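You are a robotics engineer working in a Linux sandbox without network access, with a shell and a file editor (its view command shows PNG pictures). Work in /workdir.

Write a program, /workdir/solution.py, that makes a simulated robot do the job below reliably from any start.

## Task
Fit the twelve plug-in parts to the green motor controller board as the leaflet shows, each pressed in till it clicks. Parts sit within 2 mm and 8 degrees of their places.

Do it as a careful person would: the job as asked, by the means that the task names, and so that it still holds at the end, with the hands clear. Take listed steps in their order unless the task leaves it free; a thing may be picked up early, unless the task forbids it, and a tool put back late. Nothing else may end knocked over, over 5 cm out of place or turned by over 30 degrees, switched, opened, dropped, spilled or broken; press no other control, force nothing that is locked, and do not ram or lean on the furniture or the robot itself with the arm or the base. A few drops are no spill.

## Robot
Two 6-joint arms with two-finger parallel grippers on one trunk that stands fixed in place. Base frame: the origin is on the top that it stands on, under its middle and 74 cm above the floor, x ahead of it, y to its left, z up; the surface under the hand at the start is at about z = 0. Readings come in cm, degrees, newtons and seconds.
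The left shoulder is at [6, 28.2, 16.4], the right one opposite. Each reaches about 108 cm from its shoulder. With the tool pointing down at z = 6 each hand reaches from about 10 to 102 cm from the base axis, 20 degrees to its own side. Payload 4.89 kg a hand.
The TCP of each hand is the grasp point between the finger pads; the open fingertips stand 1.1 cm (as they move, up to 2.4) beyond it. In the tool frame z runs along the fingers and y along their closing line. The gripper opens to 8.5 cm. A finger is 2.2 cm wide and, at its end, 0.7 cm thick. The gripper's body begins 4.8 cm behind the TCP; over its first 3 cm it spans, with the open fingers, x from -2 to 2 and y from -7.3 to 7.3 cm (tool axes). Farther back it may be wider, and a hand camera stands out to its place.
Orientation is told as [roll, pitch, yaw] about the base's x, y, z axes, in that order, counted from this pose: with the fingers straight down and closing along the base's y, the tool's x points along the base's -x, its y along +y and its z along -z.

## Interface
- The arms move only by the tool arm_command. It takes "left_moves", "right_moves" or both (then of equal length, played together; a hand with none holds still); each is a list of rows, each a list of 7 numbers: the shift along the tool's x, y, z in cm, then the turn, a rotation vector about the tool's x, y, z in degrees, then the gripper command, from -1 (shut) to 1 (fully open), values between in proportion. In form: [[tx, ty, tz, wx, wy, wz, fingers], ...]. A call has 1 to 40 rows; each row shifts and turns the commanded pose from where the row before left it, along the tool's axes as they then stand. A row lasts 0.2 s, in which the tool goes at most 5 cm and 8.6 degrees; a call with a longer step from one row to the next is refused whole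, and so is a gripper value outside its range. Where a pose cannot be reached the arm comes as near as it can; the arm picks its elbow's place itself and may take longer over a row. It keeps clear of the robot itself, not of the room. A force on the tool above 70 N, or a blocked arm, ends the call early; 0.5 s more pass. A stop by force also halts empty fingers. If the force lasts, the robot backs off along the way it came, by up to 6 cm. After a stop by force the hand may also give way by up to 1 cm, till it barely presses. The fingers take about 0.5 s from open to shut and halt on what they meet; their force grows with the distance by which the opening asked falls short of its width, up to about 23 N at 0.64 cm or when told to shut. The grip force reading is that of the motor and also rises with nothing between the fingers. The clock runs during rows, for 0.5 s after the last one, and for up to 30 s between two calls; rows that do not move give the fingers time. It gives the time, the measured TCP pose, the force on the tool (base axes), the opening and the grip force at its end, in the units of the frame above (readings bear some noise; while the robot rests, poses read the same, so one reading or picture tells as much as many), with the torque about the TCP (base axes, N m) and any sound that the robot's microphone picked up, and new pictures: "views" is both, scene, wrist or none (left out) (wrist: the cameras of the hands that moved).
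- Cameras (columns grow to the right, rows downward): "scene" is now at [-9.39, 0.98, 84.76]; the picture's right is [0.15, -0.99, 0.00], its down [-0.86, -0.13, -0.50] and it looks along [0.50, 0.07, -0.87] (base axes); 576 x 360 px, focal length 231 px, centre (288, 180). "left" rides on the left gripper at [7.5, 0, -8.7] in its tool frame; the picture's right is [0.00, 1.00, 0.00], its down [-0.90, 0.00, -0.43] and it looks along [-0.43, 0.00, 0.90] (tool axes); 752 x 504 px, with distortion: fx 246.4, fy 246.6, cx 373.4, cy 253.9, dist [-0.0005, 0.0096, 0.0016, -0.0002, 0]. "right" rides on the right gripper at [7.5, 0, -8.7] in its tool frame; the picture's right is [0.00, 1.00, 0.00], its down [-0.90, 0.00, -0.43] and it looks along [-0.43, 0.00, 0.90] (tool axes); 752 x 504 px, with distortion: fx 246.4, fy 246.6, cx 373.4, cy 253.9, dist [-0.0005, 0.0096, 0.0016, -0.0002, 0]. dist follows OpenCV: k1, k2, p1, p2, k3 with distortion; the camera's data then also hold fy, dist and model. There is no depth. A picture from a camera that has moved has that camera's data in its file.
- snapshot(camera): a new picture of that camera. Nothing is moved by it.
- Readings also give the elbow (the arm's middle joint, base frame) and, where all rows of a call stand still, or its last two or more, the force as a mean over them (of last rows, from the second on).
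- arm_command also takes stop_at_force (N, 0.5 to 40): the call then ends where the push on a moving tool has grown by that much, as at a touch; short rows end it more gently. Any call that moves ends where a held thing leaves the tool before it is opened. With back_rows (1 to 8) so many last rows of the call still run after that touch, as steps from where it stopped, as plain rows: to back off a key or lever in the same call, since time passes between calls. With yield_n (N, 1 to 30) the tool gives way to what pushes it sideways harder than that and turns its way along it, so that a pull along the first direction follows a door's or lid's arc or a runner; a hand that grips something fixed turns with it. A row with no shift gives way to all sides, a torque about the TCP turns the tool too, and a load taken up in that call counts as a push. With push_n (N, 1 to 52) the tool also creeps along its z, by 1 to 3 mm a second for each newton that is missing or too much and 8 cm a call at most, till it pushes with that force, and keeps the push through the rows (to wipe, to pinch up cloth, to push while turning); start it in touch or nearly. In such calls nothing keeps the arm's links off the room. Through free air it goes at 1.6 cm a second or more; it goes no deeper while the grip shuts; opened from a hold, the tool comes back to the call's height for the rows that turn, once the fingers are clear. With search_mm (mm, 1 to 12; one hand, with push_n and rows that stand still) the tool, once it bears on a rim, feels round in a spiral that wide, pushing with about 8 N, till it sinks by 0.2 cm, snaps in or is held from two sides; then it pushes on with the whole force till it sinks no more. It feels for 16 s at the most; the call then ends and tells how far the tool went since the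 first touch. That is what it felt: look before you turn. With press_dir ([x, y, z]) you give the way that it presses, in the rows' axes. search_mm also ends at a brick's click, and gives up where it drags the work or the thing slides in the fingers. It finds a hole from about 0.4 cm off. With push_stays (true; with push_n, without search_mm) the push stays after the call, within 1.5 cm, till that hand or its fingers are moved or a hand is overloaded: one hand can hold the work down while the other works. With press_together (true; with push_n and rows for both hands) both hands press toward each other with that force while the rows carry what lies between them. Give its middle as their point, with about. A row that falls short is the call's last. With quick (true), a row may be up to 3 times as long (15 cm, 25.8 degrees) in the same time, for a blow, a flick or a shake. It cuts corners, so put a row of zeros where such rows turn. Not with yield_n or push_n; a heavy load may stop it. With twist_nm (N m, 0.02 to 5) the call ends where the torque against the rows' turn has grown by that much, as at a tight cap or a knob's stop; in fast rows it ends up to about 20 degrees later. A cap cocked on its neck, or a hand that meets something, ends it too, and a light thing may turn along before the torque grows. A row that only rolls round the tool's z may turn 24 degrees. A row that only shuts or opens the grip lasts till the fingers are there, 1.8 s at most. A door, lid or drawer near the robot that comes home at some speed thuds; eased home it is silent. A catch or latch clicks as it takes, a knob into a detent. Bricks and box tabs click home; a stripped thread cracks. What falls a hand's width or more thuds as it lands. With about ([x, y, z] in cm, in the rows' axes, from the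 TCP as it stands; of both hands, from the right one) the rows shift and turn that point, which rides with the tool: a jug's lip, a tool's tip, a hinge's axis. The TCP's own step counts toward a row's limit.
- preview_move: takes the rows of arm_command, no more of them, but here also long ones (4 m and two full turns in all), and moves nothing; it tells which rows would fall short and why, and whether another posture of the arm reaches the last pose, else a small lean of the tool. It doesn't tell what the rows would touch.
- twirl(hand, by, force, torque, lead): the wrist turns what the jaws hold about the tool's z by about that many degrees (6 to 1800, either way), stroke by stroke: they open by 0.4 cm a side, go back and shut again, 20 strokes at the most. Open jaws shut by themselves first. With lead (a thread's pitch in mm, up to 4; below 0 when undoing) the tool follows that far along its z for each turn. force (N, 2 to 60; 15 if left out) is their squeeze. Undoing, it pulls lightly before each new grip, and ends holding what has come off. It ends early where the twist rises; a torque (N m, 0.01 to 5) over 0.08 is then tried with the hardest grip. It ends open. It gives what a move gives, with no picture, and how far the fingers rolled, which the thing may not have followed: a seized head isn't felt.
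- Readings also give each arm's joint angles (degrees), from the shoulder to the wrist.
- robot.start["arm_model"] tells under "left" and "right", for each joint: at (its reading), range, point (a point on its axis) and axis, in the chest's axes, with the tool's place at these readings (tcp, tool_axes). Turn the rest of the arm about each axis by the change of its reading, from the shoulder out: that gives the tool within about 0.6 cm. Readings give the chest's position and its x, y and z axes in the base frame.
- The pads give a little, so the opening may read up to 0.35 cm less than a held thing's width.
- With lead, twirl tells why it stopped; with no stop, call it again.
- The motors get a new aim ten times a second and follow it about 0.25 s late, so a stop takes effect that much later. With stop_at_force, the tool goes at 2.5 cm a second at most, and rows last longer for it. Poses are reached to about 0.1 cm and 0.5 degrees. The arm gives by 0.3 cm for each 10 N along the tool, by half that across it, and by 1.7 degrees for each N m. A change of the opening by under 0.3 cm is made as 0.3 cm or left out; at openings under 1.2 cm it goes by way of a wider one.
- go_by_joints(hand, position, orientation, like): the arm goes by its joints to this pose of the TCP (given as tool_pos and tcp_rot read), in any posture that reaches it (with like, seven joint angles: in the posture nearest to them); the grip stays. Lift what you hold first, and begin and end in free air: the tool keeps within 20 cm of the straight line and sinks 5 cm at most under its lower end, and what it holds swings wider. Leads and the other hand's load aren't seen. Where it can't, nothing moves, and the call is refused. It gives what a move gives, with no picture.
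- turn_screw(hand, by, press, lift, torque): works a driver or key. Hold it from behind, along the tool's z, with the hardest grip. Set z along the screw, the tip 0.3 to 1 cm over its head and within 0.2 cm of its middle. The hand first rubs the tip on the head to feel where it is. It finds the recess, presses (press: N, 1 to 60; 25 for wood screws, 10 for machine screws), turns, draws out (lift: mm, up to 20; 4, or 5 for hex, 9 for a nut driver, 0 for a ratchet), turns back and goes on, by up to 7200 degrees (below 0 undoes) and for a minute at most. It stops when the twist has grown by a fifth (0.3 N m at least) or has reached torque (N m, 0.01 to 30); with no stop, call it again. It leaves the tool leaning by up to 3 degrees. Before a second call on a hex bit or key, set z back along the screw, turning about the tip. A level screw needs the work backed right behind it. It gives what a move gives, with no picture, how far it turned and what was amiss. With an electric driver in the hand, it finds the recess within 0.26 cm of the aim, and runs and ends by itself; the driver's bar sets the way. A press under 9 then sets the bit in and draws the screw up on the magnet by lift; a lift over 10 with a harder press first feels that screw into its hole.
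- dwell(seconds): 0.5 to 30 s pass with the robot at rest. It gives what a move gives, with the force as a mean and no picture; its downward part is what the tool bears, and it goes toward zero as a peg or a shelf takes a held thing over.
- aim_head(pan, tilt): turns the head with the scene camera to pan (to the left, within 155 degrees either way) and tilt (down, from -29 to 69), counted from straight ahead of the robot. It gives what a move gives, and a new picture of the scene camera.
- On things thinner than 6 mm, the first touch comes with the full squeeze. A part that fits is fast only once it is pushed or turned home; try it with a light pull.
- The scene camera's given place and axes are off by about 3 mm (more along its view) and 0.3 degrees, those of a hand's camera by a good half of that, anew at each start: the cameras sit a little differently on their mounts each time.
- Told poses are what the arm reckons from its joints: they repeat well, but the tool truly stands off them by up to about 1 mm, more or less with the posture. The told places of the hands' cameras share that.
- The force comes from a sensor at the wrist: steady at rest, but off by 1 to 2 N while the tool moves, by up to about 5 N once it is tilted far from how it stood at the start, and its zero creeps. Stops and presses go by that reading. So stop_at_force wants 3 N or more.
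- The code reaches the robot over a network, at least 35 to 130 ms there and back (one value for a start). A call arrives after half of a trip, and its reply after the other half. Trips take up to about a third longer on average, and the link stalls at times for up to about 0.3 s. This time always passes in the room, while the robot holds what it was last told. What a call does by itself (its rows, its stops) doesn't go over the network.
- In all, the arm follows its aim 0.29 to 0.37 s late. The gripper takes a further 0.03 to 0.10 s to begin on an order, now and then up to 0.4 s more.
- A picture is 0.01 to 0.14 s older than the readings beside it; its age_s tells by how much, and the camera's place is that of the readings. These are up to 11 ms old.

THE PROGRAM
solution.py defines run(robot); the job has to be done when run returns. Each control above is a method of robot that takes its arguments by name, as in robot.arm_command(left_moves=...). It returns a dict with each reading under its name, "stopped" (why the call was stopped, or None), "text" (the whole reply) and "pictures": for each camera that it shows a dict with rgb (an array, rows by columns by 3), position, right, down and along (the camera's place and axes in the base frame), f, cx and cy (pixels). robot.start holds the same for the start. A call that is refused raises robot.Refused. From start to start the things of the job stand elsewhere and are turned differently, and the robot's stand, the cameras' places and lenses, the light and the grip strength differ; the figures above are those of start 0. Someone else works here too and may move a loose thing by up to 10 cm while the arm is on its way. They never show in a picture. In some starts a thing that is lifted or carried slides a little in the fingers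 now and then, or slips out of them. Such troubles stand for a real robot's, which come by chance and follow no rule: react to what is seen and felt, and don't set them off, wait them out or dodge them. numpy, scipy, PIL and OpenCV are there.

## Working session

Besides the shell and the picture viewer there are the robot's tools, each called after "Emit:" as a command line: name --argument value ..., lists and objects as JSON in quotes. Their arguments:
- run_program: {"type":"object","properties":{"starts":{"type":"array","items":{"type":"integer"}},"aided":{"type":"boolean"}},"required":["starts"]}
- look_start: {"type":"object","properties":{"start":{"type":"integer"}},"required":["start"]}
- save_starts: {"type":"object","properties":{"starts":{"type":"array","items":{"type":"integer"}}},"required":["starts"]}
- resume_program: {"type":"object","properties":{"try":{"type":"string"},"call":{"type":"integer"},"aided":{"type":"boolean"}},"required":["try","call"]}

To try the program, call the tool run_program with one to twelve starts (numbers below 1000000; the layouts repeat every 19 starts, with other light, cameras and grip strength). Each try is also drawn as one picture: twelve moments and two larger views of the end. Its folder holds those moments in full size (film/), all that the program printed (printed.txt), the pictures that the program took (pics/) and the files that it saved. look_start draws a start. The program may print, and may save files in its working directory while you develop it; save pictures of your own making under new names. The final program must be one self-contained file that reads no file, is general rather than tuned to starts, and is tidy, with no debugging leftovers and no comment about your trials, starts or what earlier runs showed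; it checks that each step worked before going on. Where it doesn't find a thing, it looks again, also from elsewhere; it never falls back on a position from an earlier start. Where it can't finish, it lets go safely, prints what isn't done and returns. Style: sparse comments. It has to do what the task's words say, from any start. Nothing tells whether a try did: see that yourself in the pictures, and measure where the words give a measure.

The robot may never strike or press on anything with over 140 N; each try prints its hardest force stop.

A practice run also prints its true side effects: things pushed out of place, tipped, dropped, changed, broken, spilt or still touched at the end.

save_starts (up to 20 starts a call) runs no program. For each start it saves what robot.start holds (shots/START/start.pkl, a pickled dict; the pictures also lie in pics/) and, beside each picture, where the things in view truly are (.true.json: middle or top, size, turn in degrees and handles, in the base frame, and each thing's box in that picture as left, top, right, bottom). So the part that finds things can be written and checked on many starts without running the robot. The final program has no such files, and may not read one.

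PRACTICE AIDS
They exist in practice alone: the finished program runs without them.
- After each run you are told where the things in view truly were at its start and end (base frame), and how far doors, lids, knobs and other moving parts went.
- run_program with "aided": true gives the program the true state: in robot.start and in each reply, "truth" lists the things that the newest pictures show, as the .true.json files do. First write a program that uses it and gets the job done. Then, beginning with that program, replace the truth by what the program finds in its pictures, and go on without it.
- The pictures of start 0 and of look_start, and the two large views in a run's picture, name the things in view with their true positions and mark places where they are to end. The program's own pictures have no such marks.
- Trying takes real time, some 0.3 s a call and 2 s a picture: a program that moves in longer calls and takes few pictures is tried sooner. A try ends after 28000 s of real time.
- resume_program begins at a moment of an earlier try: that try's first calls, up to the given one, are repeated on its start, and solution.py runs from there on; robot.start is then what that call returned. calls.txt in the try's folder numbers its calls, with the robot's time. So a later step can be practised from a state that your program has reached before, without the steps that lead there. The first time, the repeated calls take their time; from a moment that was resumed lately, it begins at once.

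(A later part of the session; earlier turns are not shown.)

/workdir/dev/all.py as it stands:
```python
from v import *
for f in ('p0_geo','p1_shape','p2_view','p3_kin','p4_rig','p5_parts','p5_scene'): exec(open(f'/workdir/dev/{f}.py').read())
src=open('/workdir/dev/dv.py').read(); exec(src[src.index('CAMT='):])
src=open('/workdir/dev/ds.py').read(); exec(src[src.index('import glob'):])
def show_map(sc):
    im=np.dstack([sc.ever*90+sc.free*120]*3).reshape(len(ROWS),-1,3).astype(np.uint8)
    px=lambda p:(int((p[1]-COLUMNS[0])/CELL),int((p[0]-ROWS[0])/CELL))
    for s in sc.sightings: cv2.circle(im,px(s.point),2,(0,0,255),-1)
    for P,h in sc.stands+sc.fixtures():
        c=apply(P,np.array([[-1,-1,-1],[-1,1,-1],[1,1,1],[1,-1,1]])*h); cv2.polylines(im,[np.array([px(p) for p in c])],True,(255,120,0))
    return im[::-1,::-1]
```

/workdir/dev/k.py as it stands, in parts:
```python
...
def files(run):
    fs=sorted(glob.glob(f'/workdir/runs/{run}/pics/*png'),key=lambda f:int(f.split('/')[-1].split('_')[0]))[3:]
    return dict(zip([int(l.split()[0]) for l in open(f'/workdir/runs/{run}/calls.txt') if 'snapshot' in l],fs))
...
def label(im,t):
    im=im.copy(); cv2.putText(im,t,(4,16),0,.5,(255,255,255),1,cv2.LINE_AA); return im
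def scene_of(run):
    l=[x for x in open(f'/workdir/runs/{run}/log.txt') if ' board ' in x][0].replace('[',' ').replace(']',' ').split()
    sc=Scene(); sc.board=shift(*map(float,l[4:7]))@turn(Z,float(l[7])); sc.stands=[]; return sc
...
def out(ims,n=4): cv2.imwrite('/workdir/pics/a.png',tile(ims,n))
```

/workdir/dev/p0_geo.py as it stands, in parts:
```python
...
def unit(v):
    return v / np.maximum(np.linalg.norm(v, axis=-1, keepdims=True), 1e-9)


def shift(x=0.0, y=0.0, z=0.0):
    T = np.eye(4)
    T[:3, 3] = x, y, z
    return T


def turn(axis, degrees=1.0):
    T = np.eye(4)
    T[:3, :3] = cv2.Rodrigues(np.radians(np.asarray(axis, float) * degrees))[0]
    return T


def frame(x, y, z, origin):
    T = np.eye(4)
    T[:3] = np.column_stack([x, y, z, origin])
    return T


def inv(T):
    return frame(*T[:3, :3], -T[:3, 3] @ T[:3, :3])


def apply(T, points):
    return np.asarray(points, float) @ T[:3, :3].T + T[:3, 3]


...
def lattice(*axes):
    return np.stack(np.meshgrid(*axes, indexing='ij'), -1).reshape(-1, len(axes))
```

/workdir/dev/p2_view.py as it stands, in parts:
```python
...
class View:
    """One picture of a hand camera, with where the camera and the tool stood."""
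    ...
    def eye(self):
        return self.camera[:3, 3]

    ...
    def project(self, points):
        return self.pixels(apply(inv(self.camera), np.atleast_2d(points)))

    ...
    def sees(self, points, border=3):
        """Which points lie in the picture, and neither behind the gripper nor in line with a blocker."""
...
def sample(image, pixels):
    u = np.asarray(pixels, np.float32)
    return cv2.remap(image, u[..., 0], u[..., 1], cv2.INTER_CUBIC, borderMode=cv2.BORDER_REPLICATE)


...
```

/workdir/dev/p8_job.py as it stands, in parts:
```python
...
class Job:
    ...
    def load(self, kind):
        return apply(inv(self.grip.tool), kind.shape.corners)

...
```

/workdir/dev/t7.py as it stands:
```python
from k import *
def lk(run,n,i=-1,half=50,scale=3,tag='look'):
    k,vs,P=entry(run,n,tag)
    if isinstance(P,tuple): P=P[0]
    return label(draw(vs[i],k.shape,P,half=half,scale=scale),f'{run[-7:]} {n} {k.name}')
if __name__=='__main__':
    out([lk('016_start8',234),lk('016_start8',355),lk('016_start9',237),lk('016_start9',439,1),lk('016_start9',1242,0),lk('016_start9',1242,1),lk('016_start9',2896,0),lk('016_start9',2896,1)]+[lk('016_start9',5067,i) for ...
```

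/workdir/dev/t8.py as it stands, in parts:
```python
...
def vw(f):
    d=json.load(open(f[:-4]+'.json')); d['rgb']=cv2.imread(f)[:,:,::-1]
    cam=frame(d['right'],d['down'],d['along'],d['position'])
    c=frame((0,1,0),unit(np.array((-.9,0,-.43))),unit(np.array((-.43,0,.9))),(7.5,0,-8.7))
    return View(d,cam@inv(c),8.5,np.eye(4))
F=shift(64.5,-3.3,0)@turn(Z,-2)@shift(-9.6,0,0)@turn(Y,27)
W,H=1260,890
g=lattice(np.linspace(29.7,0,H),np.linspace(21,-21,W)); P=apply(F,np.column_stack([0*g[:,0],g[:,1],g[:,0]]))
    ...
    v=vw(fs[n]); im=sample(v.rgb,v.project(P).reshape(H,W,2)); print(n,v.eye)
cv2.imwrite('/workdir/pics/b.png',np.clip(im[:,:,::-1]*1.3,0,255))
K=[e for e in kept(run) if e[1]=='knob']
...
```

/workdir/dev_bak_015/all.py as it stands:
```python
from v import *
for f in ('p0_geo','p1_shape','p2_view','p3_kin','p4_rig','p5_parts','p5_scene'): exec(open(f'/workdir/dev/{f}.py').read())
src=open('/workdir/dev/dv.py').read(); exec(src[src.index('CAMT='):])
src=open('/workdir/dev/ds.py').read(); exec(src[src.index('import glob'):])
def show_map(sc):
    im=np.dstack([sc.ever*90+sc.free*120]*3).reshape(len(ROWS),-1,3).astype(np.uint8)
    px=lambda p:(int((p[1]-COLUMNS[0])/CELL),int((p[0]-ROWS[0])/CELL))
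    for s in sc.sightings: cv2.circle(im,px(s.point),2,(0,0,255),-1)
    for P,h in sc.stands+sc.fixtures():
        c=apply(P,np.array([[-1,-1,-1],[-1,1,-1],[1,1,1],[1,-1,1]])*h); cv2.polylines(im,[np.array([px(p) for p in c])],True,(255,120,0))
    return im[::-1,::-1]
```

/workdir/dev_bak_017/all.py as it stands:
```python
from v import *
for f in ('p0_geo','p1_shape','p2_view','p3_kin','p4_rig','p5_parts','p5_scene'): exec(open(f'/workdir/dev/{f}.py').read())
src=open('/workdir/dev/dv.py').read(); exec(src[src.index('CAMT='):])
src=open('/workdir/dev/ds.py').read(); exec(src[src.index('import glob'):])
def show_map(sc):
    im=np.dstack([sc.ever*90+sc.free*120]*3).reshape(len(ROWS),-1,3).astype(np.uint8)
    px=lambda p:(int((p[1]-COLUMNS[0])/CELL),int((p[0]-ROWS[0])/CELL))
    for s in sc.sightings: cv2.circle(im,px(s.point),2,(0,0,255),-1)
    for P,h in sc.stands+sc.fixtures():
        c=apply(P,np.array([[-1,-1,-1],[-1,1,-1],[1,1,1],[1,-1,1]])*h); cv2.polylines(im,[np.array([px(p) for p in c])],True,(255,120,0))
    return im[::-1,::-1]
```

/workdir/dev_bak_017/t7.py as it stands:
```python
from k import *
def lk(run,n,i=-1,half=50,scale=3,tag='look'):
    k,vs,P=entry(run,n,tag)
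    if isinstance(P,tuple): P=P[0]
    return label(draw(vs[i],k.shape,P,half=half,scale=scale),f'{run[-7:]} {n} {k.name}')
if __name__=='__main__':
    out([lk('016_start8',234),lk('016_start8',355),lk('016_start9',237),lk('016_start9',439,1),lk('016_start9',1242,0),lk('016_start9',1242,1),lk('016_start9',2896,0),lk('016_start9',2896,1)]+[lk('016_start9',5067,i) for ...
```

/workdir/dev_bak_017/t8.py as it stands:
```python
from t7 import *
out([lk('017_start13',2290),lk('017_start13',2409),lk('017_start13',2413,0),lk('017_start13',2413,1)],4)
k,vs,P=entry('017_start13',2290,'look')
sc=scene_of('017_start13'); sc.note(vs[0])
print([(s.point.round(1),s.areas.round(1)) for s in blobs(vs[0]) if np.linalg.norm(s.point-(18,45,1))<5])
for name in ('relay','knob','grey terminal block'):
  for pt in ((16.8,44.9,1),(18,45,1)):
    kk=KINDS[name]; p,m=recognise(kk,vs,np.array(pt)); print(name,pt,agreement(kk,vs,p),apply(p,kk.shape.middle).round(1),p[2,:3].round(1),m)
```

View /workdir/pics/b.png

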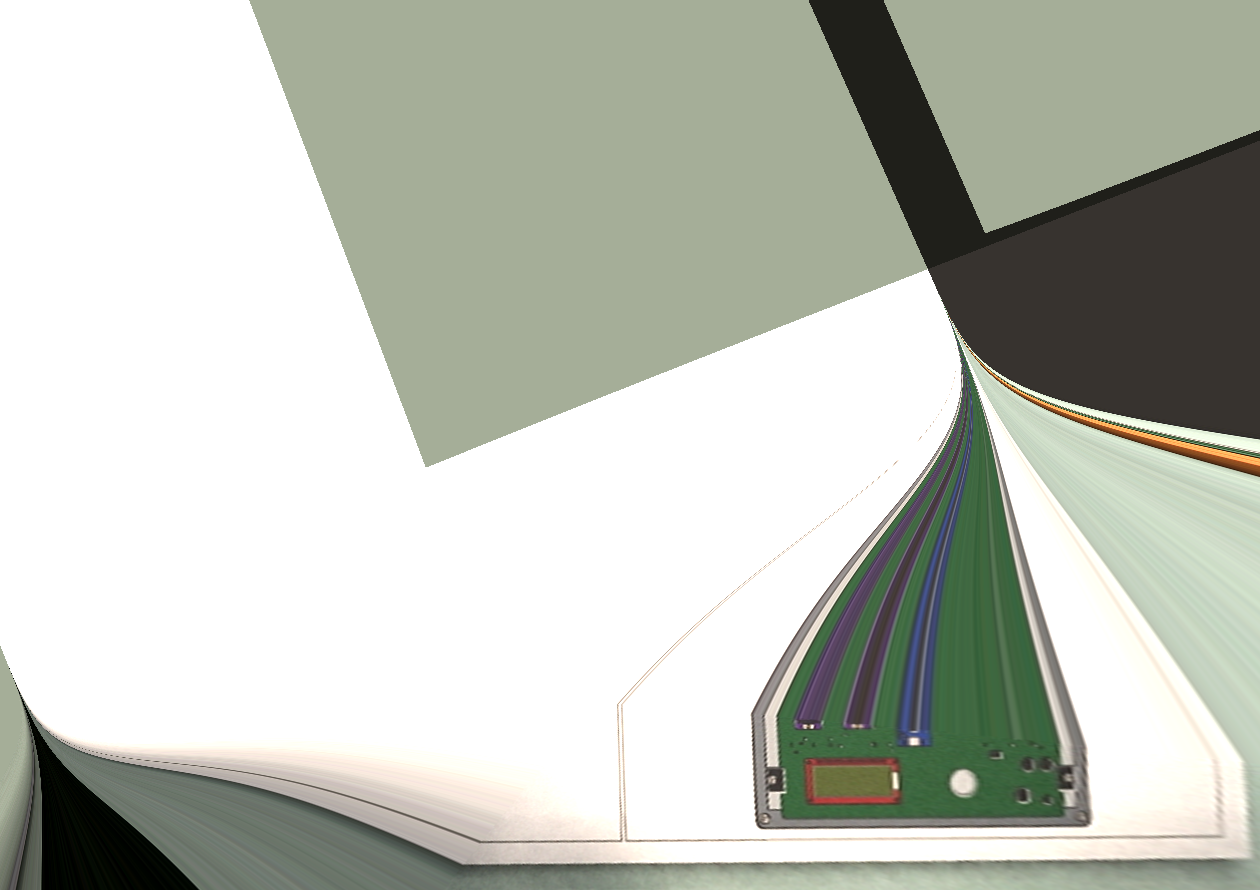

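View /workdir/pics/a.png

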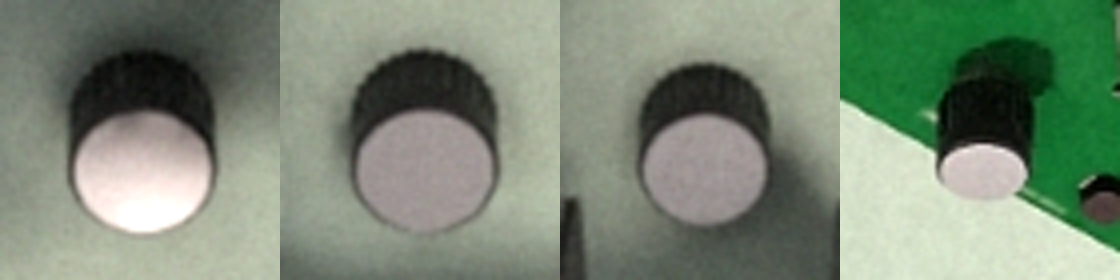

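```bash
cd /workdir/dev; sed -i 's/sc.append((s.mean().*/sc.append((s.mean()**2\/np.linalg.norm(v.eye-P.mean(0)),n))/; s/W,H=1260,890/W,H=1050,742/; s/\*1.3,0,255))/*1.0,0,255).astype(np.uint8))/' t8.py; python t8.py; ls ../pics | head -50 | tr '\n' ' '
```

```text
33 [ 19.37 -13.89  39.73]
a.png b.png c.png m0.png m1.png 
```

View /workdir/pics/b.png

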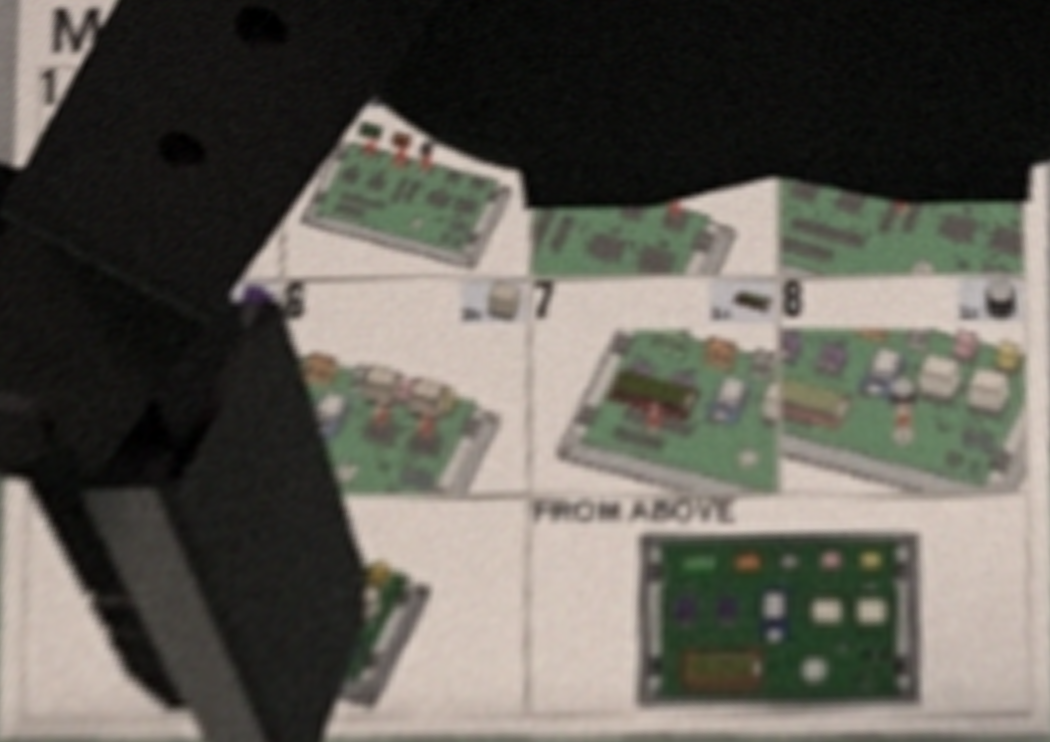

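```bash
cd /workdir/dev; cat > t9.py <<'E'
from k import *
import json,re
def vw(f):
    d=json.load(open(f[:-4]+'.json')); d['rgb']=cv2.imread(f)[:,:,::-1]
    cam=frame(d['right'],d['down'],d['along'],d['position'])
    c=frame((0,1,0),unit(np.array((-.9,0,-.43))),unit(np.array((-.43,0,.9))),(7.5,0,-8.7))
    return View(d,cam@inv(c),8.5,np.eye(4))
ims=[];done=set()
for run in sorted((r.split('/')[-1] for r in glob.glob('/workdir/runs/0*')),reverse=True):
    lay=int(run.split('start')[1])%19
    if lay in done: continue
    try: l=[x for x in open(f'/workdir/runs/{run}/log.txt') if ' foot ' in x][0]
    except Exception: continue
    done.add(lay)
    foot=float(l.split()[2]); spans=eval(l[l.index('['):]); lo,hi=min(spans,key=lambda s:abs(s[0]+s[1]))
    F=shift(foot+.6,(lo+hi)/2,0)@turn(Y,27); W,H=240,150
    g=lattice(np.linspace(10,0,H),np.linspace(-2,-18,W)); P=apply(F,np.column_stack([0*g[:,0],g[:,1],g[:,0]]))
    fs=files(run); sc=[]
    for n in sorted(fs)[:45]:
        v=vw(fs[n]); sc.append((v.sees(P[::301]).mean()**6/np.linalg.norm(v.eye-P.mean(0)),n))
    v=vw(fs[max(sc)[1]]); im=sample(v.rgb,v.project(P).reshape(H,W,2)); im=im*230/np.percentile(im,95)
    ims.append((lay,label(np.clip(im[:,:,::-1],0,255).astype(np.uint8),str(lay))))
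out([i for _,i in sorted(ims,key=lambda t:t[0])],6)
E
python t9.py
```

```text
(no output)
```

View /workdir/pics/a.png

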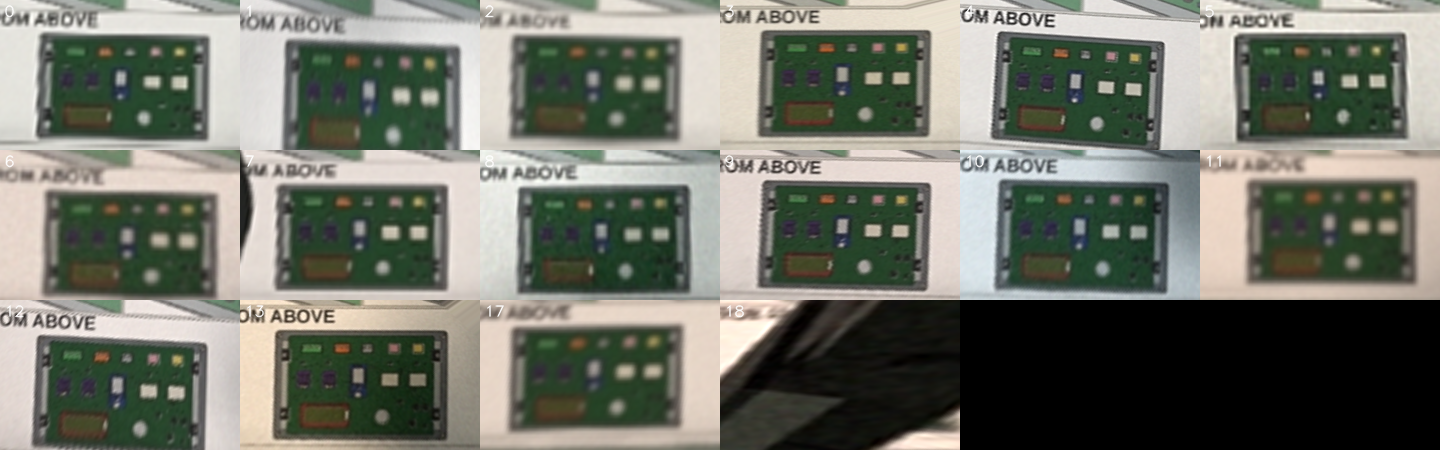

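```bash
cd /workdir; grep -h " foot " runs/019*/log.txt runs/020*/log.txt; cat > dev/stat.py <<'E'
import glob,re,sys,numpy as np,collections
for f in sorted(glob.glob(f'/workdir/runs/{sys.argv[1]}*/log.txt')):
    L=open(f).read().splitlines()
    num=lambda l:[float(x) for x in re.findall(r'-?\d+\.\d*',l)]
    b=[l for l in L if ' board ' in l][0]
    se=np.array([num(l)[:6] for l in L if ' seated ' in l and 'support' in l]); ins=np.array([num(l)[:3] for l in L if re.match(r'\d+ +in \[',l)]); pr=np.array([num(l)[:3] for l in L if ' pressed ' in l])
    print(f.split('/')[3],'board',b.split()[3],'seated d',np.linalg.norm(se[:,:3],axis=1).max().round(2),'ang',se[:,3].max(),'share',se[:,5].min(),'| rim',(ins[:,2]>.52).sum(),'presses',len(pr),'xy',np.abs(pr[:,:2]).max(),'looks',sum(' look ' in l for l in L),'puts',sum(' put ' in l for l in L),'snatch',sum(' snatch ' in l for l in L),'!',sum('!' in l for l in L),L[-1].split()[-1])
E
python dev/stat.py 019; python dev/stat.py 020
```

```text
42 foot 54.4 [(-130, -66), (-14, 29), (72, 130)]
42 foot 55.15 [(-130, -66), (-11, 32), (72, 130)]
42 foot 54.9 [(-18, 25), (62, 130)]
42 foot 40.15 [(-37, 6), (52, 130)]
42 foot 55.15 [(-130, -70), (-17, 26), (67, 130)]
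42 foot 54.15 [(-130, -66), (-11, 32), (71, 130)]
42 foot 48.9 [(-130, -71), (-14, 28), (66, 130)]
42 foot 55.4 [(-30, 13), (57, 130)]
42 foot 48.9 [(-130, -71), (-14, 29), (66, 130)]
42 foot 55.65 [(-24, 19), (62, 130)]
42 foot 54.65 [(-16, 27), (62, 130)]
42 foot 45.65 [(-24, 19), (62, 130)]
42 foot 48.4 [(-130, -70), (-6, 36), (67, 130)]
42 foot 39.9 [(-130, -71), (-18, 24), (66, 130)]
42 foot 49.15 [(-21, 22), (62, 130)]
42 foot 43.15 [(-28, 14), (56, 130)]
019_start17 board 0.46 seated d 0.08 ang 1.2 share 0.46 | rim 4 presses 12 xy 0.21 looks 61 puts 10 snatch 0 ! 4 153
019_start18 board 0.53 seated d 0.23 ang 3.1 share 0.51 | rim 5 presses 12 xy 0.19 looks 48 puts 11 snatch 0 ! 0 121
019_start19 board 0.52 seated d 0.09 ang 1.1 share 0.5 | rim 0 presses 12 xy 0.15 looks 57 puts 11 snatch 0 ! 4 138
019_start20 board 0.43 seated d 0.13 ang 1.3 share 0.57 | rim 0 presses 12 xy 0.16 looks 44 puts 9 snatch 0 ! 0 114
019_start21 board 0.45 seated d 0.15 ang 1.3 share 0.45 | rim 0 presses 12 xy 0.16 looks 51 puts 11 snatch 0 ! 1 129
019_start22 board 0.47 seated d 0.12 ang 1.4 share 0.5 | rim 2 presses 12 xy 0.28 looks 47 puts 9 snatch 0 ! 2 124
019_start23 board 0.54 seated d 0.1 ang 1.8 share 0.54 | rim 0 presses 11 xy 0.22 looks 45 puts 10 snatch 0 ! 3 143
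019_start24 board 0.44 seated d 0.19 ang 2.8 share 0.53 | rim 2 presses 12 xy 0.24 looks 51 puts 11 snatch 0 ! 0 126
020_start23 board 0.54 seated d 0.11 ang 1.9 share 0.51 | rim 1 presses 12 xy 0.16 looks 52 puts 12 snatch 0 ! 0 227
020_start25 board 0.51 seated d 0.13 ang 1.9 share 0.46 | rim 2 presses 12 xy 0.19 looks 42 puts 8 snatch 0 ! 0 171
020_start26 board 0.53 seated d 0.1 ang 1.1 share 0.52 | rim 1 presses 13 xy 0.16 looks 49 puts 13 snatch 2 ! 1 216
020_start27 board 0.47 seated d 0.17 ang 1.6 share 0.47 | rim 1 presses 12 xy 0.24 looks 45 puts 10 snatch 0 ! 0 196
020_start28 board 0.55 seated d 0.07 ang 1.1 share 0.43 | rim 3 presses 12 xy 0.2 looks 42 puts 9 snatch 0 ! 0 179
020_start29 board 0.53 seated d 0.1 ang 1.0 share 0.3 | rim 1 presses 12 xy 0.08 looks 50 puts 12 snatch 1 ! 0 216
020_start30 board 0.45 seated d 0.12 ang 1.6 share 0.55 | rim 2 presses 12 xy 0.28 looks 49 puts 11 snatch 0 ! 0 204
020_start31 board 0.48 seated d 0.09 ang 2.2 share 0.41 | rim 0 presses 12 xy 0.13 looks 45 puts 9 snatch 0 ! 0 195
```

Emit:
run_program --starts '[32,33,34,35,36,37,1007,1008,1009,1010,1011,1012]'

```text
start 32: the program ran to its end; ended at 8154 s after 8416 calls; force stops 0; side effects: none; picture: runs/021_start32/film.png
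truly, at the start (base frame, cm): green terminal block middle [40.1, -11.7, 0.7], turned 24.0 degrees; orange terminal block middle [41.0, 30.9, 0.7], turned -31.0 degrees; grey terminal block middle [23.6, 23.1, 0.7], turned 82.0 degrees; pink fuse middle [26.5, 17.8, 0.7], turned 150.0 degrees; yellow fuse middle [16.7, -25.9, 0.7], turned -112.0 degrees; white relay middle [28.9, 39.3, 1.1], turned -176.0 degrees; white relay middle [27.4, -35.1, 1.1], turned 18.0 degrees; purple motor driver middle [10.5, -4.0, 1.1], turned 97.0 degrees; purple motor driver middle [39.3, 20.7, 1.1], turned -88.0 degrees; blue processor module middle [38.2, -37.4, 0.8], turned -102.0 degrees; red display module middle [13.7, 18.5, 0.9], turned 172.0 degrees; black knob middle [11.5, -18.3, 0.9], turned -64.0 degrees; leaflet middle [53.9, 0.0, 13.3], turned -90.0 degrees; orange grip cover middle [37.8, -67.0, 1.0], turned -93.0 degrees
truly, at the end (base frame, cm): green terminal block middle [47.0, -51.2, 0.7], turned -180.0 degrees; orange terminal block middle [33.4, 3.0, 3.5], turned -90.0 degrees; grey terminal block middle [33.4, -1.0, 3.5], turned -90.0 degrees; pink fuse middle [33.4, -5.2, 3.5], turned 90.0 degrees; yellow fuse middle [33.4, -9.0, 3.5], turned 91.0 degrees; white relay middle [28.6, -9.0, 4.1], turned 90.0 degrees; white relay middle [28.6, -4.6, 4.1], turned -90.0 degrees; purple motor driver middle [28.6, 9.0, 3.5], turned -91.0 degrees; purple motor driver middle [28.6, 5.0, 3.5], turned -90.0 degrees; blue processor module middle [28.4, 0.4, 3.2], turned -91.0 degrees; red display module middle [23.2, 5.6, 3.3], turned -90.0 degrees; black knob middle [23.0, -3.4, 3.9], turned -72.0 degrees; orange grip cover middle [37.8, -67.0, 1.0], turned -93.0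 degrees; teal lithium cell middle [18.8, -65.8, 1.3], turned -90.0 degrees; teal lithium cell middle [18.8, -70.2, 1.3], turned -90.0 degrees; cream cell rest middle [18.8, -68.0, 0.5], turned -90.0 degrees
3347 !no way to take the grey terminal block | 5257 !the orange terminal block is not in the fingers as it should be | 7581 !no click yellow fuse | 7773 !no click processor module | 7798 !no click processor module | 7799 !the processor module did not go in | 7941 !no click motor driver | 8321 !no click display module | 8416 Not fitted: green terminal block

start 33: the program ran to its end; ended at 1896 s after 1188 calls; force stops 0; side effects: none; picture: runs/021_start33/film.png
truly, at the start (base frame, cm): green terminal block middle [20.3, -10.7, 0.7], turned -127.0 degrees; orange terminal block middle [17.7, 8.4, 0.7], turned 16.0 degrees; grey terminal block middle [47.9, 10.1, 0.7], turned 94.0 degrees; pink fuse middle [46.4, 30.0, 0.7], turned 155.0 degrees; yellow fuse middle [48.0, -28.9, 0.7], turned 79.0 degrees; white relay middle [19.9, 33.4, 1.1], turned -58.0 degrees; white relay middle [30.0, -32.9, 1.1], turned 109.0 degrees; purple motor driver middle [50.3, 15.5, 1.1], turned -168.0 degrees; purple motor driver middle [47.5, 21.0, 1.1], turned 83.0 degrees; blue processor module middle [20.6, 2.7, 0.8], turned -16.0 degrees; red display module middle [17.0, 23.8, 0.9], turned 30.0 degrees; black knob middle [46.1, -21.8, 0.9], turned -163.0 degrees; leaflet middle [63.8, -4.2, 13.3], turned -89.0 degrees
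truly, at the end (base frame, cm): green terminal block middle [43.4, 7.8, 3.5], turned -90.0 degrees; orange terminal block middle [43.4, 3.0, 3.5], turned -90.0 degrees; grey terminal block middle [43.4, -1.0, 3.5], turned -90.0 degrees; pink fuse middle [43.4, -5.2, 3.5], turned 90.0 degrees; yellow fuse middle [43.4, -9.0, 3.5], turned -90.0 degrees; white relay middle [38.6, -4.6, 4.1], turned -90.0 degrees; white relay middle [38.6, -9.0, 4.1], turned -90.0 degrees; purple motor driver middle [38.6, 9.0, 3.5], turned -90.0 degrees; purple motor driver middle [38.6, 5.0, 3.5], turned -90.0 degrees; blue processor module middle [38.4, 0.4, 3.2], turned -90.0 degrees; red display module middle [33.2, 5.6, 3.3], turned -90.0 degrees; black knob middle [33.0, -3.4, 3.9], turned -164.0 degrees
1188 All twelve parts are fitted.

start 34: the program ran to its end; ended at 1837 s after 1077 calls; force stops 0; side effects: none; picture: runs/021_start34/film.png
truly, at the start (base frame, cm): green terminal block middle [40.8, -20.3, 0.7], turned 28.0 degrees; orange terminal block middle [35.6, 37.7, 0.7], turned 103.0 degrees; grey terminal block middle [25.1, 21.3, 0.7], turned -76.0 degrees; pink fuse middle [47.4, 28.5, 0.7], turned -99.0 degrees; yellow fuse middle [8.9, -8.2, 0.7], turned -141.0 degrees; white relay middle [13.3, 17.2, 1.1], turned 11.0 degrees; white relay middle [11.2, -14.2, 1.1], turned 162.0 degrees; purple motor driver middle [10.6, -0.4, 1.1], turned 106.0 degrees; purple motor driver middle [19.0, 29.2, 1.1], turned 30.0 degrees; blue processor module middle [28.6, -27.8, 0.8], turned 140.0 degrees; red display module middle [13.4, 8.0, 0.9], turned -119.0 degrees; black knob middle [40.2, -13.6, 0.9], turned -143.0 degrees; leaflet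 middle [58.0, -1.8, 13.3], turned -90.0 degrees; orange grip cover middle [42.8, -62.0, 1.0], turned -93.0 degrees
truly, at the end (base frame, cm): green terminal block middle [38.4, 12.8, 3.5], turned -89.0 degrees; orange terminal block middle [38.4, 8.0, 3.5], turned -90.0 degrees; grey terminal block middle [38.4, 4.0, 3.5], turned -90.0 degrees; pink fuse middle [38.4, -0.2, 3.5], turned 90.0 degrees; yellow fuse middle [38.4, -4.0, 3.5], turned 90.0 degrees; white relay middle [33.6, 0.4, 4.1], turned -90.0 degrees; white relay middle [33.6, -4.0, 4.1], turned -90.0 degrees; purple motor driver middle [33.6, 14.0, 3.5], turned -90.0 degrees; purple motor driver middle [33.6, 10.0, 3.5], turned -90.0 degrees; blue processor module middle [33.4, 5.4, 3.2], turned -90.0 degrees; red display module middle [28.2, 10.6, 3.3], turned -91.0 degrees; black knob middle [28.0, 1.6, 3.9], turned -148.0 degrees; teal lithium cell middle [23.8, -60.8, 1.3], turned -90.0 degrees; teal lithium cell middle [23.8, -65.2, 1.3], turned -90.0 degrees; orange grip cover middle [42.8, -62.0, 1.0], turned -93.0 degrees; cream cell rest middle [23.8, -63.0, 0.5], turned -90.0 degrees
truly, parts that move: brown mailer right inner wall turns from 90 (shut) to 0 (open) degrees: -0 at the start, -0 to -0 on the way, -0 at the end; brown mailer right front ear turns from 90 (shut) to 0 (open) degrees: -0 at the start, -0 to -0 on the way, -0 at the end
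1077 All twelve parts are fitted.

start 35: the program ran to its end; ended at 1701 s after 1064 calls; force stops 0; side effects: none; picture: runs/021_start35/film.png
truly, at the start (base frame, cm): green terminal block middle [30.8, -22.3, 0.7], turned 13.0 degrees; orange terminal block middle [25.5, 23.9, 0.7], turned -65.0 degrees; grey terminal block middle [39.2, 19.8, 0.7], turned -5.0 degrees; pink fuse middle [31.0, 23.1, 0.7], turned -30.0 degrees; yellow fuse middle [37.0, -16.2, 0.7], turned -93.0 degrees; white relay middle [13.8, 23.6, 1.1], turned -5.0 degrees; white relay middle [42.5, -21.1, 1.1], turned 90.0 degrees; purple motor driver middle [48.2, 9.7, 1.1], turned -48.0 degrees; purple motor driver middle [34.0, 30.2, 1.1], turned 118.0 degrees; red display module middle [20.8, -0.2, 0.9], turned -166.0 degrees; black knob middle [50.6, -25.1, 0.9], turned -77.0 degrees; leaflet middle [63.3, 9.5, 13.3], turned -92.0 degrees; orange grip cover middle [47.8, -67.0, 1.0], turned -93.0 degrees; teal lithium cell middle [28.8, -65.8, 1.3], turned -90.0 degrees; cream cell rest middle [28.8, -68.0, 0.5], turned -90.0 degrees; teal lithium cell middle [28.8, -70.2, 1.3], turned -90.0 degrees
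truly, at the end (base frame, cm): green terminal block middle [43.4, 7.8, 3.5], turned -90.0 degrees; orange terminal block middle [43.4, 3.0, 3.5], turned -89.0 degrees; grey terminal block middle [43.4, -1.0, 3.5], turned -90.0 degrees; pink fuse middle [43.4, -5.2, 3.5], turned -90.0 degrees; yellow fuse middle [43.4, -9.0, 3.5], turned 90.0 degrees; white relay middle [38.6, -9.0, 4.1], turned 90.0 degrees; white relay middle [38.6, -4.6, 4.1], turned 89.0 degrees; purple motor driver middle [38.6, 5.0, 3.5], turned -90.0 degrees; purple motor driver middle [38.6, 9.0, 3.5], turned -90.0 degrees; blue processor module middle [38.4, 0.4, 3.2], turned -90.0 degrees; red display module middle [33.2, 5.6, 3.3], turned -90.0 degrees; black knob middle [33.0, -3.4, 3.9], turned -75.0 degrees; teal lithium cell middle [28.8, -65.8, 1.3], turned -90.0 degrees; teal lithium cell middle [28.8, -70.2, 1.3], turned -90.0 degrees; cream cell rest middle [28.8, -68.0, 0.5], turned -90.0 degrees; orange grip cover middle [47.8, -67.0, 1.0], turned -93.0 degrees
truly, parts that move: brown mailer right inner wall turns from 90 (shut) to 0 (open) degrees: -0 at the start, -0 to -0 on the way, -0 at the end
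1064 All twelve parts are fitted.

start 36: the program ran to its end; ended at 1781 s after 1054 calls; force stops 0; side effects: none; picture: runs/021_start36/film.png
truly, at the start (base frame, cm): green terminal block middle [22.9, 9.0, 0.7], turned 15.0 degrees; orange terminal block middle [49.4, 33.4, 0.7], turned -46.0 degrees; grey terminal block middle [48.4, 26.1, 0.7], turned -101.0 degrees; pink fuse middle [36.0, 26.8, 0.7], turned -116.0 degrees; yellow fuse middle [44.8, -15.2, 0.7], turned -75.0 degrees; white relay middle [14.6, 10.8, 1.1], turned 131.0 degrees; white relay middle [30.8, -15.7, 1.1], turned 154.0 degrees; purple motor driver middle [22.3, 18.5, 1.1], turned -103.0 degrees; purple motor driver middle [43.2, 27.4, 1.1], turned 74.0 degrees; blue processor module middle [49.1, -22.1, 0.8], turned 172.0 degrees; red display module middle [19.3, 25.4, 0.9], turned 175.0 degrees; black knob middle [40.2, -8.5, 0.9], turned -64.0 degrees; leaflet middle [64.2, 7.6, 13.3], turned -89.0 degrees
truly, at the end (base frame, cm): green terminal block middle [43.4, 17.8, 3.5], turned -90.0 degrees; orange terminal block middle [43.4, 13.0, 3.5], turned -91.0 degrees; grey terminal block middle [43.4, 9.0, 3.5], turned -90.0 degrees; pink fuse middle [43.4, 4.8, 3.5], turned 90.0 degrees; yellow fuse middle [43.4, 1.0, 3.5], turned -90.0 degrees; white relay middle [38.6, 5.4, 4.1], turned 90.0 degrees; white relay middle [38.6, 1.0, 4.1], turned -90.0 degrees; purple motor driver middle [38.6, 15.0, 3.5], turned -90.0 degrees; purple motor driver middle [38.6, 19.0, 3.5], turned -90.0 degrees; blue processor module middle [38.4, 10.4, 3.2], turned -90.0 degrees; red display module middle [33.2, 15.6, 3.3], turned -90.0 degrees; black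 knob middle [33.0, 6.6, 3.9], turned -75.0 degrees; teal lithium cell middle [28.8, -60.2, 1.3], turned -90.0 degrees; teal lithium cell middle [28.8, -55.8, 1.3], turned -90.0 degrees; cream cell rest middle [28.8, -58.0, 0.5], turned -90.0 degrees; white key board middle [36.8, -69.5, 1.3], turned -93.0 degrees
1054 All twelve parts are fitted.

start 37: the program ran to its end; ended at 1806 s after 1133 calls; force stops 0; side effects: none; picture: runs/021_start37/film.png
truly, at the start (base frame, cm): green terminal block middle [45.9, -11.6, 0.7], turned -178.0 degrees; orange terminal block middle [50.0, 27.4, 0.7], turned -11.0 degrees; grey terminal block middle [50.1, 12.9, 0.7], turned 110.0 degrees; pink fuse middle [29.5, 27.2, 0.7], turned 158.0 degrees; yellow fuse middle [40.6, -9.6, 0.7], turned 111.0 degrees; white relay middle [19.0, 7.8, 1.1], turned 53.0 degrees; white relay middle [25.0, -8.1, 1.1], turned 130.0 degrees; purple motor driver middle [21.5, 16.7, 1.1], turned 126.0 degrees; purple motor driver middle [25.2, 4.3, 1.1], turned -26.0 degrees; blue processor module middle [24.3, -20.2, 0.8], turned 164.0 degrees; red display module middle [55.8, 35.6, 0.9], turned -7.0 degrees; black knob middle [52.5, -15.5, 0.9], turned -176.0 degrees; leaflet middle [64.6, 10.3, 13.3], turned -90.0 degrees; orange grip cover middle [47.8, -57.0, 1.0], turned -93.0 degrees
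truly, at the end (base frame, cm): green terminal block middle [43.4, 17.8, 3.5], turned -90.0 degrees; orange terminal block middle [43.4, 13.0, 3.5], turned -90.0 degrees; grey terminal block middle [43.4, 9.0, 3.5], turned -90.0 degrees; pink fuse middle [43.4, 4.8, 3.5], turned -90.0 degrees; yellow fuse middle [43.4, 1.0, 3.5], turned -90.0 degrees; white relay middle [38.6, 1.0, 4.1], turned 90.0 degrees; white relay middle [38.6, 5.4, 4.1], turned -90.0 degrees; purple motor driver middle [38.6, 19.0, 3.5], turned -90.0 degrees; purple motor driver middle [38.6, 15.0, 3.5], turned -90.0 degrees; blue processor module middle [38.4, 10.4, 3.2], turned -90.0 degrees; red display module middle [33.2, 15.6, 3.3], turned -90.0 degrees; black knob middle [33.0, 6.6, 3.9], turned 179.0 degrees; teal lithium cell middle [28.8, -60.2, 1.3], turned -90.0 degrees; teal lithium cell middle [28.8, -55.8, 1.3], turned -90.0 degrees; cream cell rest middle [28.8, -58.0, 0.5], turned -90.0 degrees; white key board middle [36.8, -69.5, 1.3], turned -93.0 degrees
1133 All twelve parts are fitted.

start 1007: the program ran to its end; ended at 1967 s after 1273 calls; force stops 0; side effects: none; picture: runs/021_start1007/film.png
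truly, at the start (base frame, cm): green terminal block middle [50.9, 3.6, 0.7], turned 44.0 degrees; orange terminal block middle [44.2, 28.6, 0.7], turned -98.0 degrees; yellow fuse middle [36.0, -30.4, 0.7], turned 143.0 degrees; white relay middle [48.3, 19.9, 1.1], turned -148.0 degrees; white relay middle [24.3, -6.0, 1.1], turned 97.0 degrees; purple motor driver middle [20.2, -22.4, 1.1], turned 134.0 degrees; purple motor driver middle [23.4, 35.5, 1.1], turned 108.0 degrees; blue processor module middle [47.0, -33.9, 0.8], turned 17.0 degrees; red display module middle [35.8, 24.9, 0.9], turned 78.0 degrees; black knob middle [25.7, -28.1, 0.9], turned 109.0 degrees; leaflet middle [64.5, 3.2, 13.3], turned -91.0 degrees
truly, at the end (base frame, cm): green terminal block middle [43.4, 7.8, 3.5], turned -90.0 degrees; orange terminal block middle [43.4, 3.0, 3.5], turned -90.0 degrees; grey terminal block middle [43.4, -1.0, 3.5], turned -90.0 degrees; pink fuse middle [43.4, -5.2, 3.5], turned 90.0 degrees; yellow fuse middle [43.4, -9.0, 3.5], turned -90.0 degrees; white relay middle [38.6, -4.6, 4.1], turned 90.0 degrees; white relay middle [38.6, -9.0, 4.1], turned -90.0 degrees; purple motor driver middle [38.6, 5.0, 3.5], turned -90.0 degrees; purple motor driver middle [38.6, 9.0, 3.5], turned -90.0 degrees; blue processor module middle [38.4, 0.4, 3.2], turned -90.0 degrees; red display module middle [33.2, 5.6, 3.3], turned -90.0 degrees; black knob middle [33.0, -3.4, 3.9], turned 115.0 degrees; teal lithium cell middle [28.8, -65.8, 1.3], turned -90.0 degrees; teal lithium cell middle [28.8, -70.2, 1.3], turned -90.0 degrees; cream cell rest middle [28.8, -68.0, 0.5], turned -90.0 degrees; orange grip cover middle [47.8, -67.0, 1.0], turned -93.0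 degrees
633 !the left arm stopped: stopped in row 21 (left hand): the held thi | 1273 All twelve parts are fitted.

start 1008: the program ran to its end; ended at 2556 s after 1554 calls; force stops 0; side effects: none; picture: runs/021_start1008/film.png
truly, at the start (base frame, cm): green terminal block middle [15.4, -33.9, 0.7], turned 105.0 degrees; orange terminal block middle [19.8, 17.2, 0.7], turned 1.0 degrees; grey terminal block middle [24.1, 31.4, 0.7], turned -47.0 degrees; pink fuse middle [34.9, -4.4, 0.7], turned -165.0 degrees; yellow fuse middle [36.2, -44.0, 0.7], turned -56.0 degrees; white relay middle [38.4, 22.8, 1.1], turned 173.0 degrees; white relay middle [4.9, -14.1, 1.1], turned 14.0 degrees; purple motor driver middle [34.6, -32.9, 1.1], turned 150.0 degrees; purple motor driver middle [30.1, 8.4, 1.1], turned -29.0 degrees; blue processor module middle [24.6, -35.8, 0.8], turned -50.0 degrees; red display module middle [8.5, 7.3, 0.9], turned 161.0 degrees; black knob middle [-0.8, -27.2, 0.9], turned -113.0 degrees; leaflet middle [49.8, -16.2, 13.3], turned -91.0 degrees; orange grip cover middle [32.8, -77.0, 1.0], turned -93.0 degrees
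truly, at the end (base frame, cm): green terminal block middle [28.4, -2.2, 3.5], turned -90.0 degrees; orange terminal block middle [28.4, -7.0, 3.5], turned -90.0 degrees; grey terminal block middle [28.4, -11.0, 3.5], turned -90.0 degrees; pink fuse middle [28.4, -15.2, 3.5], turned 90.0 degrees; yellow fuse middle [28.4, -19.0, 3.5], turned -90.0 degrees; white relay middle [23.6, -14.6, 4.1], turned 90.0 degrees; white relay middle [23.6, -19.0, 4.1], turned -90.0 degrees; purple motor driver middle [23.6, -1.0, 3.5], turned -90.0 degrees; purple motor driver middle [23.6, -5.0, 3.5], turned -90.0 degrees; blue processor module middle [23.4, -9.6, 3.2], turned -90.0 degrees; red display module middle [18.2, -4.4, 3.3], turned -89.0 degrees; black knob middle [18.0, -13.4, 3.9], turned -109.0 degrees; orange grip cover middle [32.8, -77.0, 1.0], turned -93.0 degrees
truly, parts that move: brown mailer right inner wall turns from 90 (shut) to 0 (open) degrees: -0 at the start, -0 to -0 on the way, -0 at the end
139 !the right arm stopped: stopped in row 20 (right hand): the held t | 208 !the left arm stopped: stopped in row 10 (left hand): the held thi | 480 !the left arm stopped: stopped in row 40 (left hand): the held thi | 987 !no click processor module | 990 !the processor module is not in the fingers as it should be | 1554 All twelve parts are fitted.

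start 1009: the program ran to its end; ended at 1979 s after 1221 calls; force stops 0; side effects: none; picture: runs/021_start1009/film.png
truly, at the start (base frame, cm): green terminal block middle [51.1, 14.7, 0.7], turned 58.0 degrees; orange terminal block middle [35.2, 24.8, 0.7], turned 122.0 degrees; grey terminal block middle [21.5, 7.6, 0.7], turned 68.0 degrees; pink fuse middle [44.9, 37.3, 0.7], turned 91.0 degrees; yellow fuse middle [24.2, 12.3, 0.7], turned -108.0 degrees; white relay middle [39.1, 39.5, 1.1], turned -19.0 degrees; white relay middle [50.3, -8.6, 1.1], turned -101.0 degrees; purple motor driver middle [28.4, -18.6, 1.1], turned 84.0 degrees; purple motor driver middle [40.0, 26.4, 1.1], turned -39.0 degrees; blue processor module middle [41.1, -19.5, 0.8], turned -14.0 degrees; red display module middle [55.3, 38.3, 0.9], turned -124.0 degrees; black knob middle [40.3, -26.9, 0.9], turned 175.0 degrees; leaflet middle [64.7, 4.5, 13.3], turned -91.0 degrees
truly, at the end (base frame, cm): green terminal block middle [43.4, 12.8, 3.5], turned -89.0 degrees; orange terminal block middle [43.4, 8.0, 3.5], turned -90.0 degrees; grey terminal block middle [43.4, 4.0, 3.5], turned -90.0 degrees; pink fuse middle [43.4, -0.2, 3.5], turned 90.0 degrees; yellow fuse middle [43.4, -4.0, 3.5], turned 90.0 degrees; white relay middle [38.6, -4.0, 4.1], turned -90.0 degrees; white relay middle [38.6, 0.4, 4.1], turned 90.0 degrees; purple motor driver middle [38.6, 10.0, 3.5], turned -90.0 degrees; purple motor driver middle [38.6, 14.0, 3.5], turned -90.0 degrees; blue processor module middle [38.4, 5.4, 3.2], turned -89.0 degrees; red display module middle [33.2, 10.6, 3.3], turned -90.0 degrees; black knob middle [33.0, 1.6, 3.9], turned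 179.0 degrees; teal lithium cell middle [28.8, -60.8, 1.3], turned -90.0 degrees; teal lithium cell middle [28.8, -65.2, 1.3], turned -90.0 degrees; cream cell rest middle [28.8, -63.0, 0.5], turned -90.0 degrees; orange grip cover middle [47.8, -62.0, 1.0], turned -93.0 degrees
636 !the processor module has moved | 833 !the right arm stopped: stopped in row 5 (right hand): the held th | 1007 !the left arm stopped: stopped in row 10 (left hand): the held th | 1221 All twelve parts are fitted.

start 1010: the program ran to its end; ended at 2564 s after 1543 calls; force stops 0; side effects: none; picture: runs/021_start1010/film.png
truly, at the start (base frame, cm): green terminal block middle [38.4, -15.7, 0.7], turned 20.0 degrees; orange terminal block middle [50.1, 11.3, 0.7], turned 25.0 degrees; grey terminal block middle [37.2, 50.4, 0.7], turned -136.0 degrees; yellow fuse middle [50.4, -7.7, 0.7], turned -89.0 degrees; white relay middle [18.5, 13.6, 1.1], turned -43.0 degrees; white relay middle [27.2, -23.8, 1.1], turned 68.0 degrees; purple motor driver middle [48.6, -12.3, 1.1], turned 58.0 degrees; purple motor driver middle [19.6, 34.3, 1.1], turned -74.0 degrees; blue processor module middle [40.7, -27.9, 0.8], turned -32.0 degrees; red display module middle [18.3, -3.3, 0.9], turned -65.0 degrees; black knob middle [41.6, -8.8, 0.9], turned -149.0 degrees; leaflet middle [63.9, 10.0, 13.3], turned -90.0 degrees; orange grip cover middle [47.8, -57.0, 1.0], turned -93.0 degrees; green main board middle [47.8, -68.0, 0.4], turned -86.0 degrees
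truly, at the end (base frame, cm): green terminal block middle [43.4, 17.8, 3.5], turned -90.0 degrees; orange terminal block middle [43.4, 13.0, 3.5], turned -90.0 degrees; grey terminal block middle [43.4, 9.0, 3.5], turned -90.0 degrees; pink fuse middle [43.4, 4.8, 3.5], turned 91.0 degrees; yellow fuse middle [43.4, 1.0, 3.5], turned 90.0 degrees; white relay middle [38.6, 5.4, 4.1], turned 90.0 degrees; white relay middle [38.6, 1.0, 4.1], turned -90.0 degrees; purple motor driver middle [38.6, 19.0, 3.5], turned -89.0 degrees; purple motor driver middle [38.6, 15.0, 3.5], turned -90.0 degrees; blue processor module middle [38.4, 10.4, 3.2], turned -91.0 degrees; red display module middle [33.2, 15.6, 3.3], turned -90.0 degrees; black knob middle [33.0, 6.6, 3.9], turned -147.0 degrees; teal lithium cell middle [28.8, -60.2, 1.3], turned -90.0 degrees; teal lithium cell middle [28.8, -55.8, 1.3], turned -90.0 degrees; cream cell rest middle [28.8, -58.0, 0.5], turned -90.0 degrees; white key board middle [36.8, -69.5, 1.3], turned -93.0 degrees
586 !the right arm stopped: stopped in row 24 (right hand): the held t | 894 !the right arm stopped: stopped in row 16 (right hand): the held t | 1133 !the left arm stopped: stopped in row 14 (left hand): the held th | 1355 !the left arm stopped: stopped in row 13 (left hand): the held th | 1543 All twelve parts are fitted.

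start 1011: the program ran to its end; ended at 1979 s after 1239 calls; force stops 0; side effects: none; picture: runs/021_start1011/film.png
truly, at the start (base frame, cm): green terminal block middle [43.8, -2.6, 0.7], turned -64.0 degrees; orange terminal block middle [26.1, 28.7, 0.7], turned -67.0 degrees; grey terminal block middle [41.5, 26.8, 0.7], turned 115.0 degrees; yellow fuse middle [45.8, -27.5, 0.7], turned 20.0 degrees; white relay middle [20.0, 8.8, 1.1], turned 136.0 degrees; white relay middle [16.1, 1.8, 1.1], turned 98.0 degrees; purple motor driver middle [14.2, -30.5, 1.1], turned 175.0 degrees; purple motor driver middle [19.4, 17.4, 1.1], turned 92.0 degrees; blue processor module middle [18.6, -18.9, 0.8], turned -37.0 degrees; red display module middle [9.6, 21.9, 0.9], turned 3.0 degrees; black knob middle [26.3, -13.8, 0.9], turned 133.0 degrees; leaflet middle [58.5, 6.9, 13.3], turned -94.0 degrees
truly, at the end (base frame, cm): green terminal block middle [38.4, 12.8, 3.5], turned -89.0 degrees; orange terminal block middle [38.4, 8.0, 3.5], turned -90.0 degrees; grey terminal block middle [38.4, 4.0, 3.5], turned -90.0 degrees; pink fuse middle [38.4, -0.2, 3.5], turned 90.0 degrees; yellow fuse middle [38.4, -4.0, 3.5], turned -90.0 degrees; white relay middle [33.6, -4.0, 4.1], turned 90.0 degrees; white relay middle [33.6, 0.4, 4.1], turned 90.0 degrees; purple motor driver middle [33.6, 10.0, 3.5], turned -90.0 degrees; purple motor driver middle [33.6, 14.0, 3.5], turned -89.0 degrees; blue processor module middle [33.4, 5.4, 3.2], turned -91.0 degrees; red display module middle [28.2, 10.6, 3.3], turned -90.0 degrees; black knob middle [28.0, 1.6, 3.9], turned 140.0 degrees; teal lithium cell middle [23.8, -60.8, 1.3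], turned -90.0 degrees; teal lithium cell middle [23.8, -65.2, 1.3], turned -90.0 degrees; orange grip cover middle [42.8, -62.0, 1.0], turned -93.0 degrees; cream cell rest middle [23.8, -63.0, 0.5], turned -90.0 degrees
1239 All twelve parts are fitted.

start 1012: the program ran to its end; ended at 2573 s after 1550 calls; force stops 0; side effects: none; picture: runs/021_start1012/film.png
truly, at the start (base frame, cm): green terminal block middle [22.4, -18.6, 0.7], turned 141.0 degrees; orange terminal block middle [56.3, 27.0, 0.7], turned 28.0 degrees; grey terminal block middle [26.0, 0.9, 0.7], turned -6.0 degrees; pink fuse middle [51.0, 9.2, 0.7], turned 85.0 degrees; yellow fuse middle [50.4, -16.9, 0.7], turned -67.0 degrees; white relay middle [26.3, -7.1, 1.1], turned -61.0 degrees; white relay middle [50.7, -12.1, 1.1], turned -25.0 degrees; purple motor driver middle [38.5, -42.0, 1.1], turned -58.0 degrees; purple motor driver middle [41.0, 12.4, 1.1], turned 14.0 degrees; blue processor module middle [37.9, -27.0, 0.8], turned -133.0 degrees; red display module middle [17.0, -0.5, 0.9], turned 112.0 degrees; black knob middle [50.3, -30.9, 0.9], turned 37.0 degrees; leaflet middle [64.6, -8.4, 13.3], turned -89.0 degrees; orange grip cover middle [47.8, -72.0, 1.0], turned -93.0 degrees
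truly, at the end (base frame, cm): green terminal block middle [43.4, 2.8, 3.5], turned -90.0 degrees; orange terminal block middle [43.4, -2.0, 3.5], turned -90.0 degrees; grey terminal block middle [43.4, -6.0, 3.5], turned -90.0 degrees; pink fuse middle [43.4, -10.2, 3.5], turned -90.0 degrees; yellow fuse middle [43.4, -14.0, 3.5], turned 90.0 degrees; white relay middle [38.6, -14.0, 4.1], turned 89.0 degrees; white relay middle [38.6, -9.6, 4.1], turned -90.0 degrees; purple motor driver middle [38.6, 0.0, 3.5], turned -90.0 degrees; purple motor driver middle [38.6, 4.0, 3.5], turned -90.0 degrees; blue processor module middle [38.4, -4.6, 3.2], turned -90.0 degrees; red display module middle [33.2, 0.6, 3.3], turned -89.0 degrees; black knob middle [33.0, -8.4, 3.9], turned 26.0 degrees
381 !the right arm stopped: stopped in row 18 (right hand): the held t | 857 !the right arm stopped: stopped in row 17 (right hand): the held t | 1219 !no click relay | 1252 !no click relay | 1253 !the relay did not go in | 1550 All twelve parts are fitted.
```

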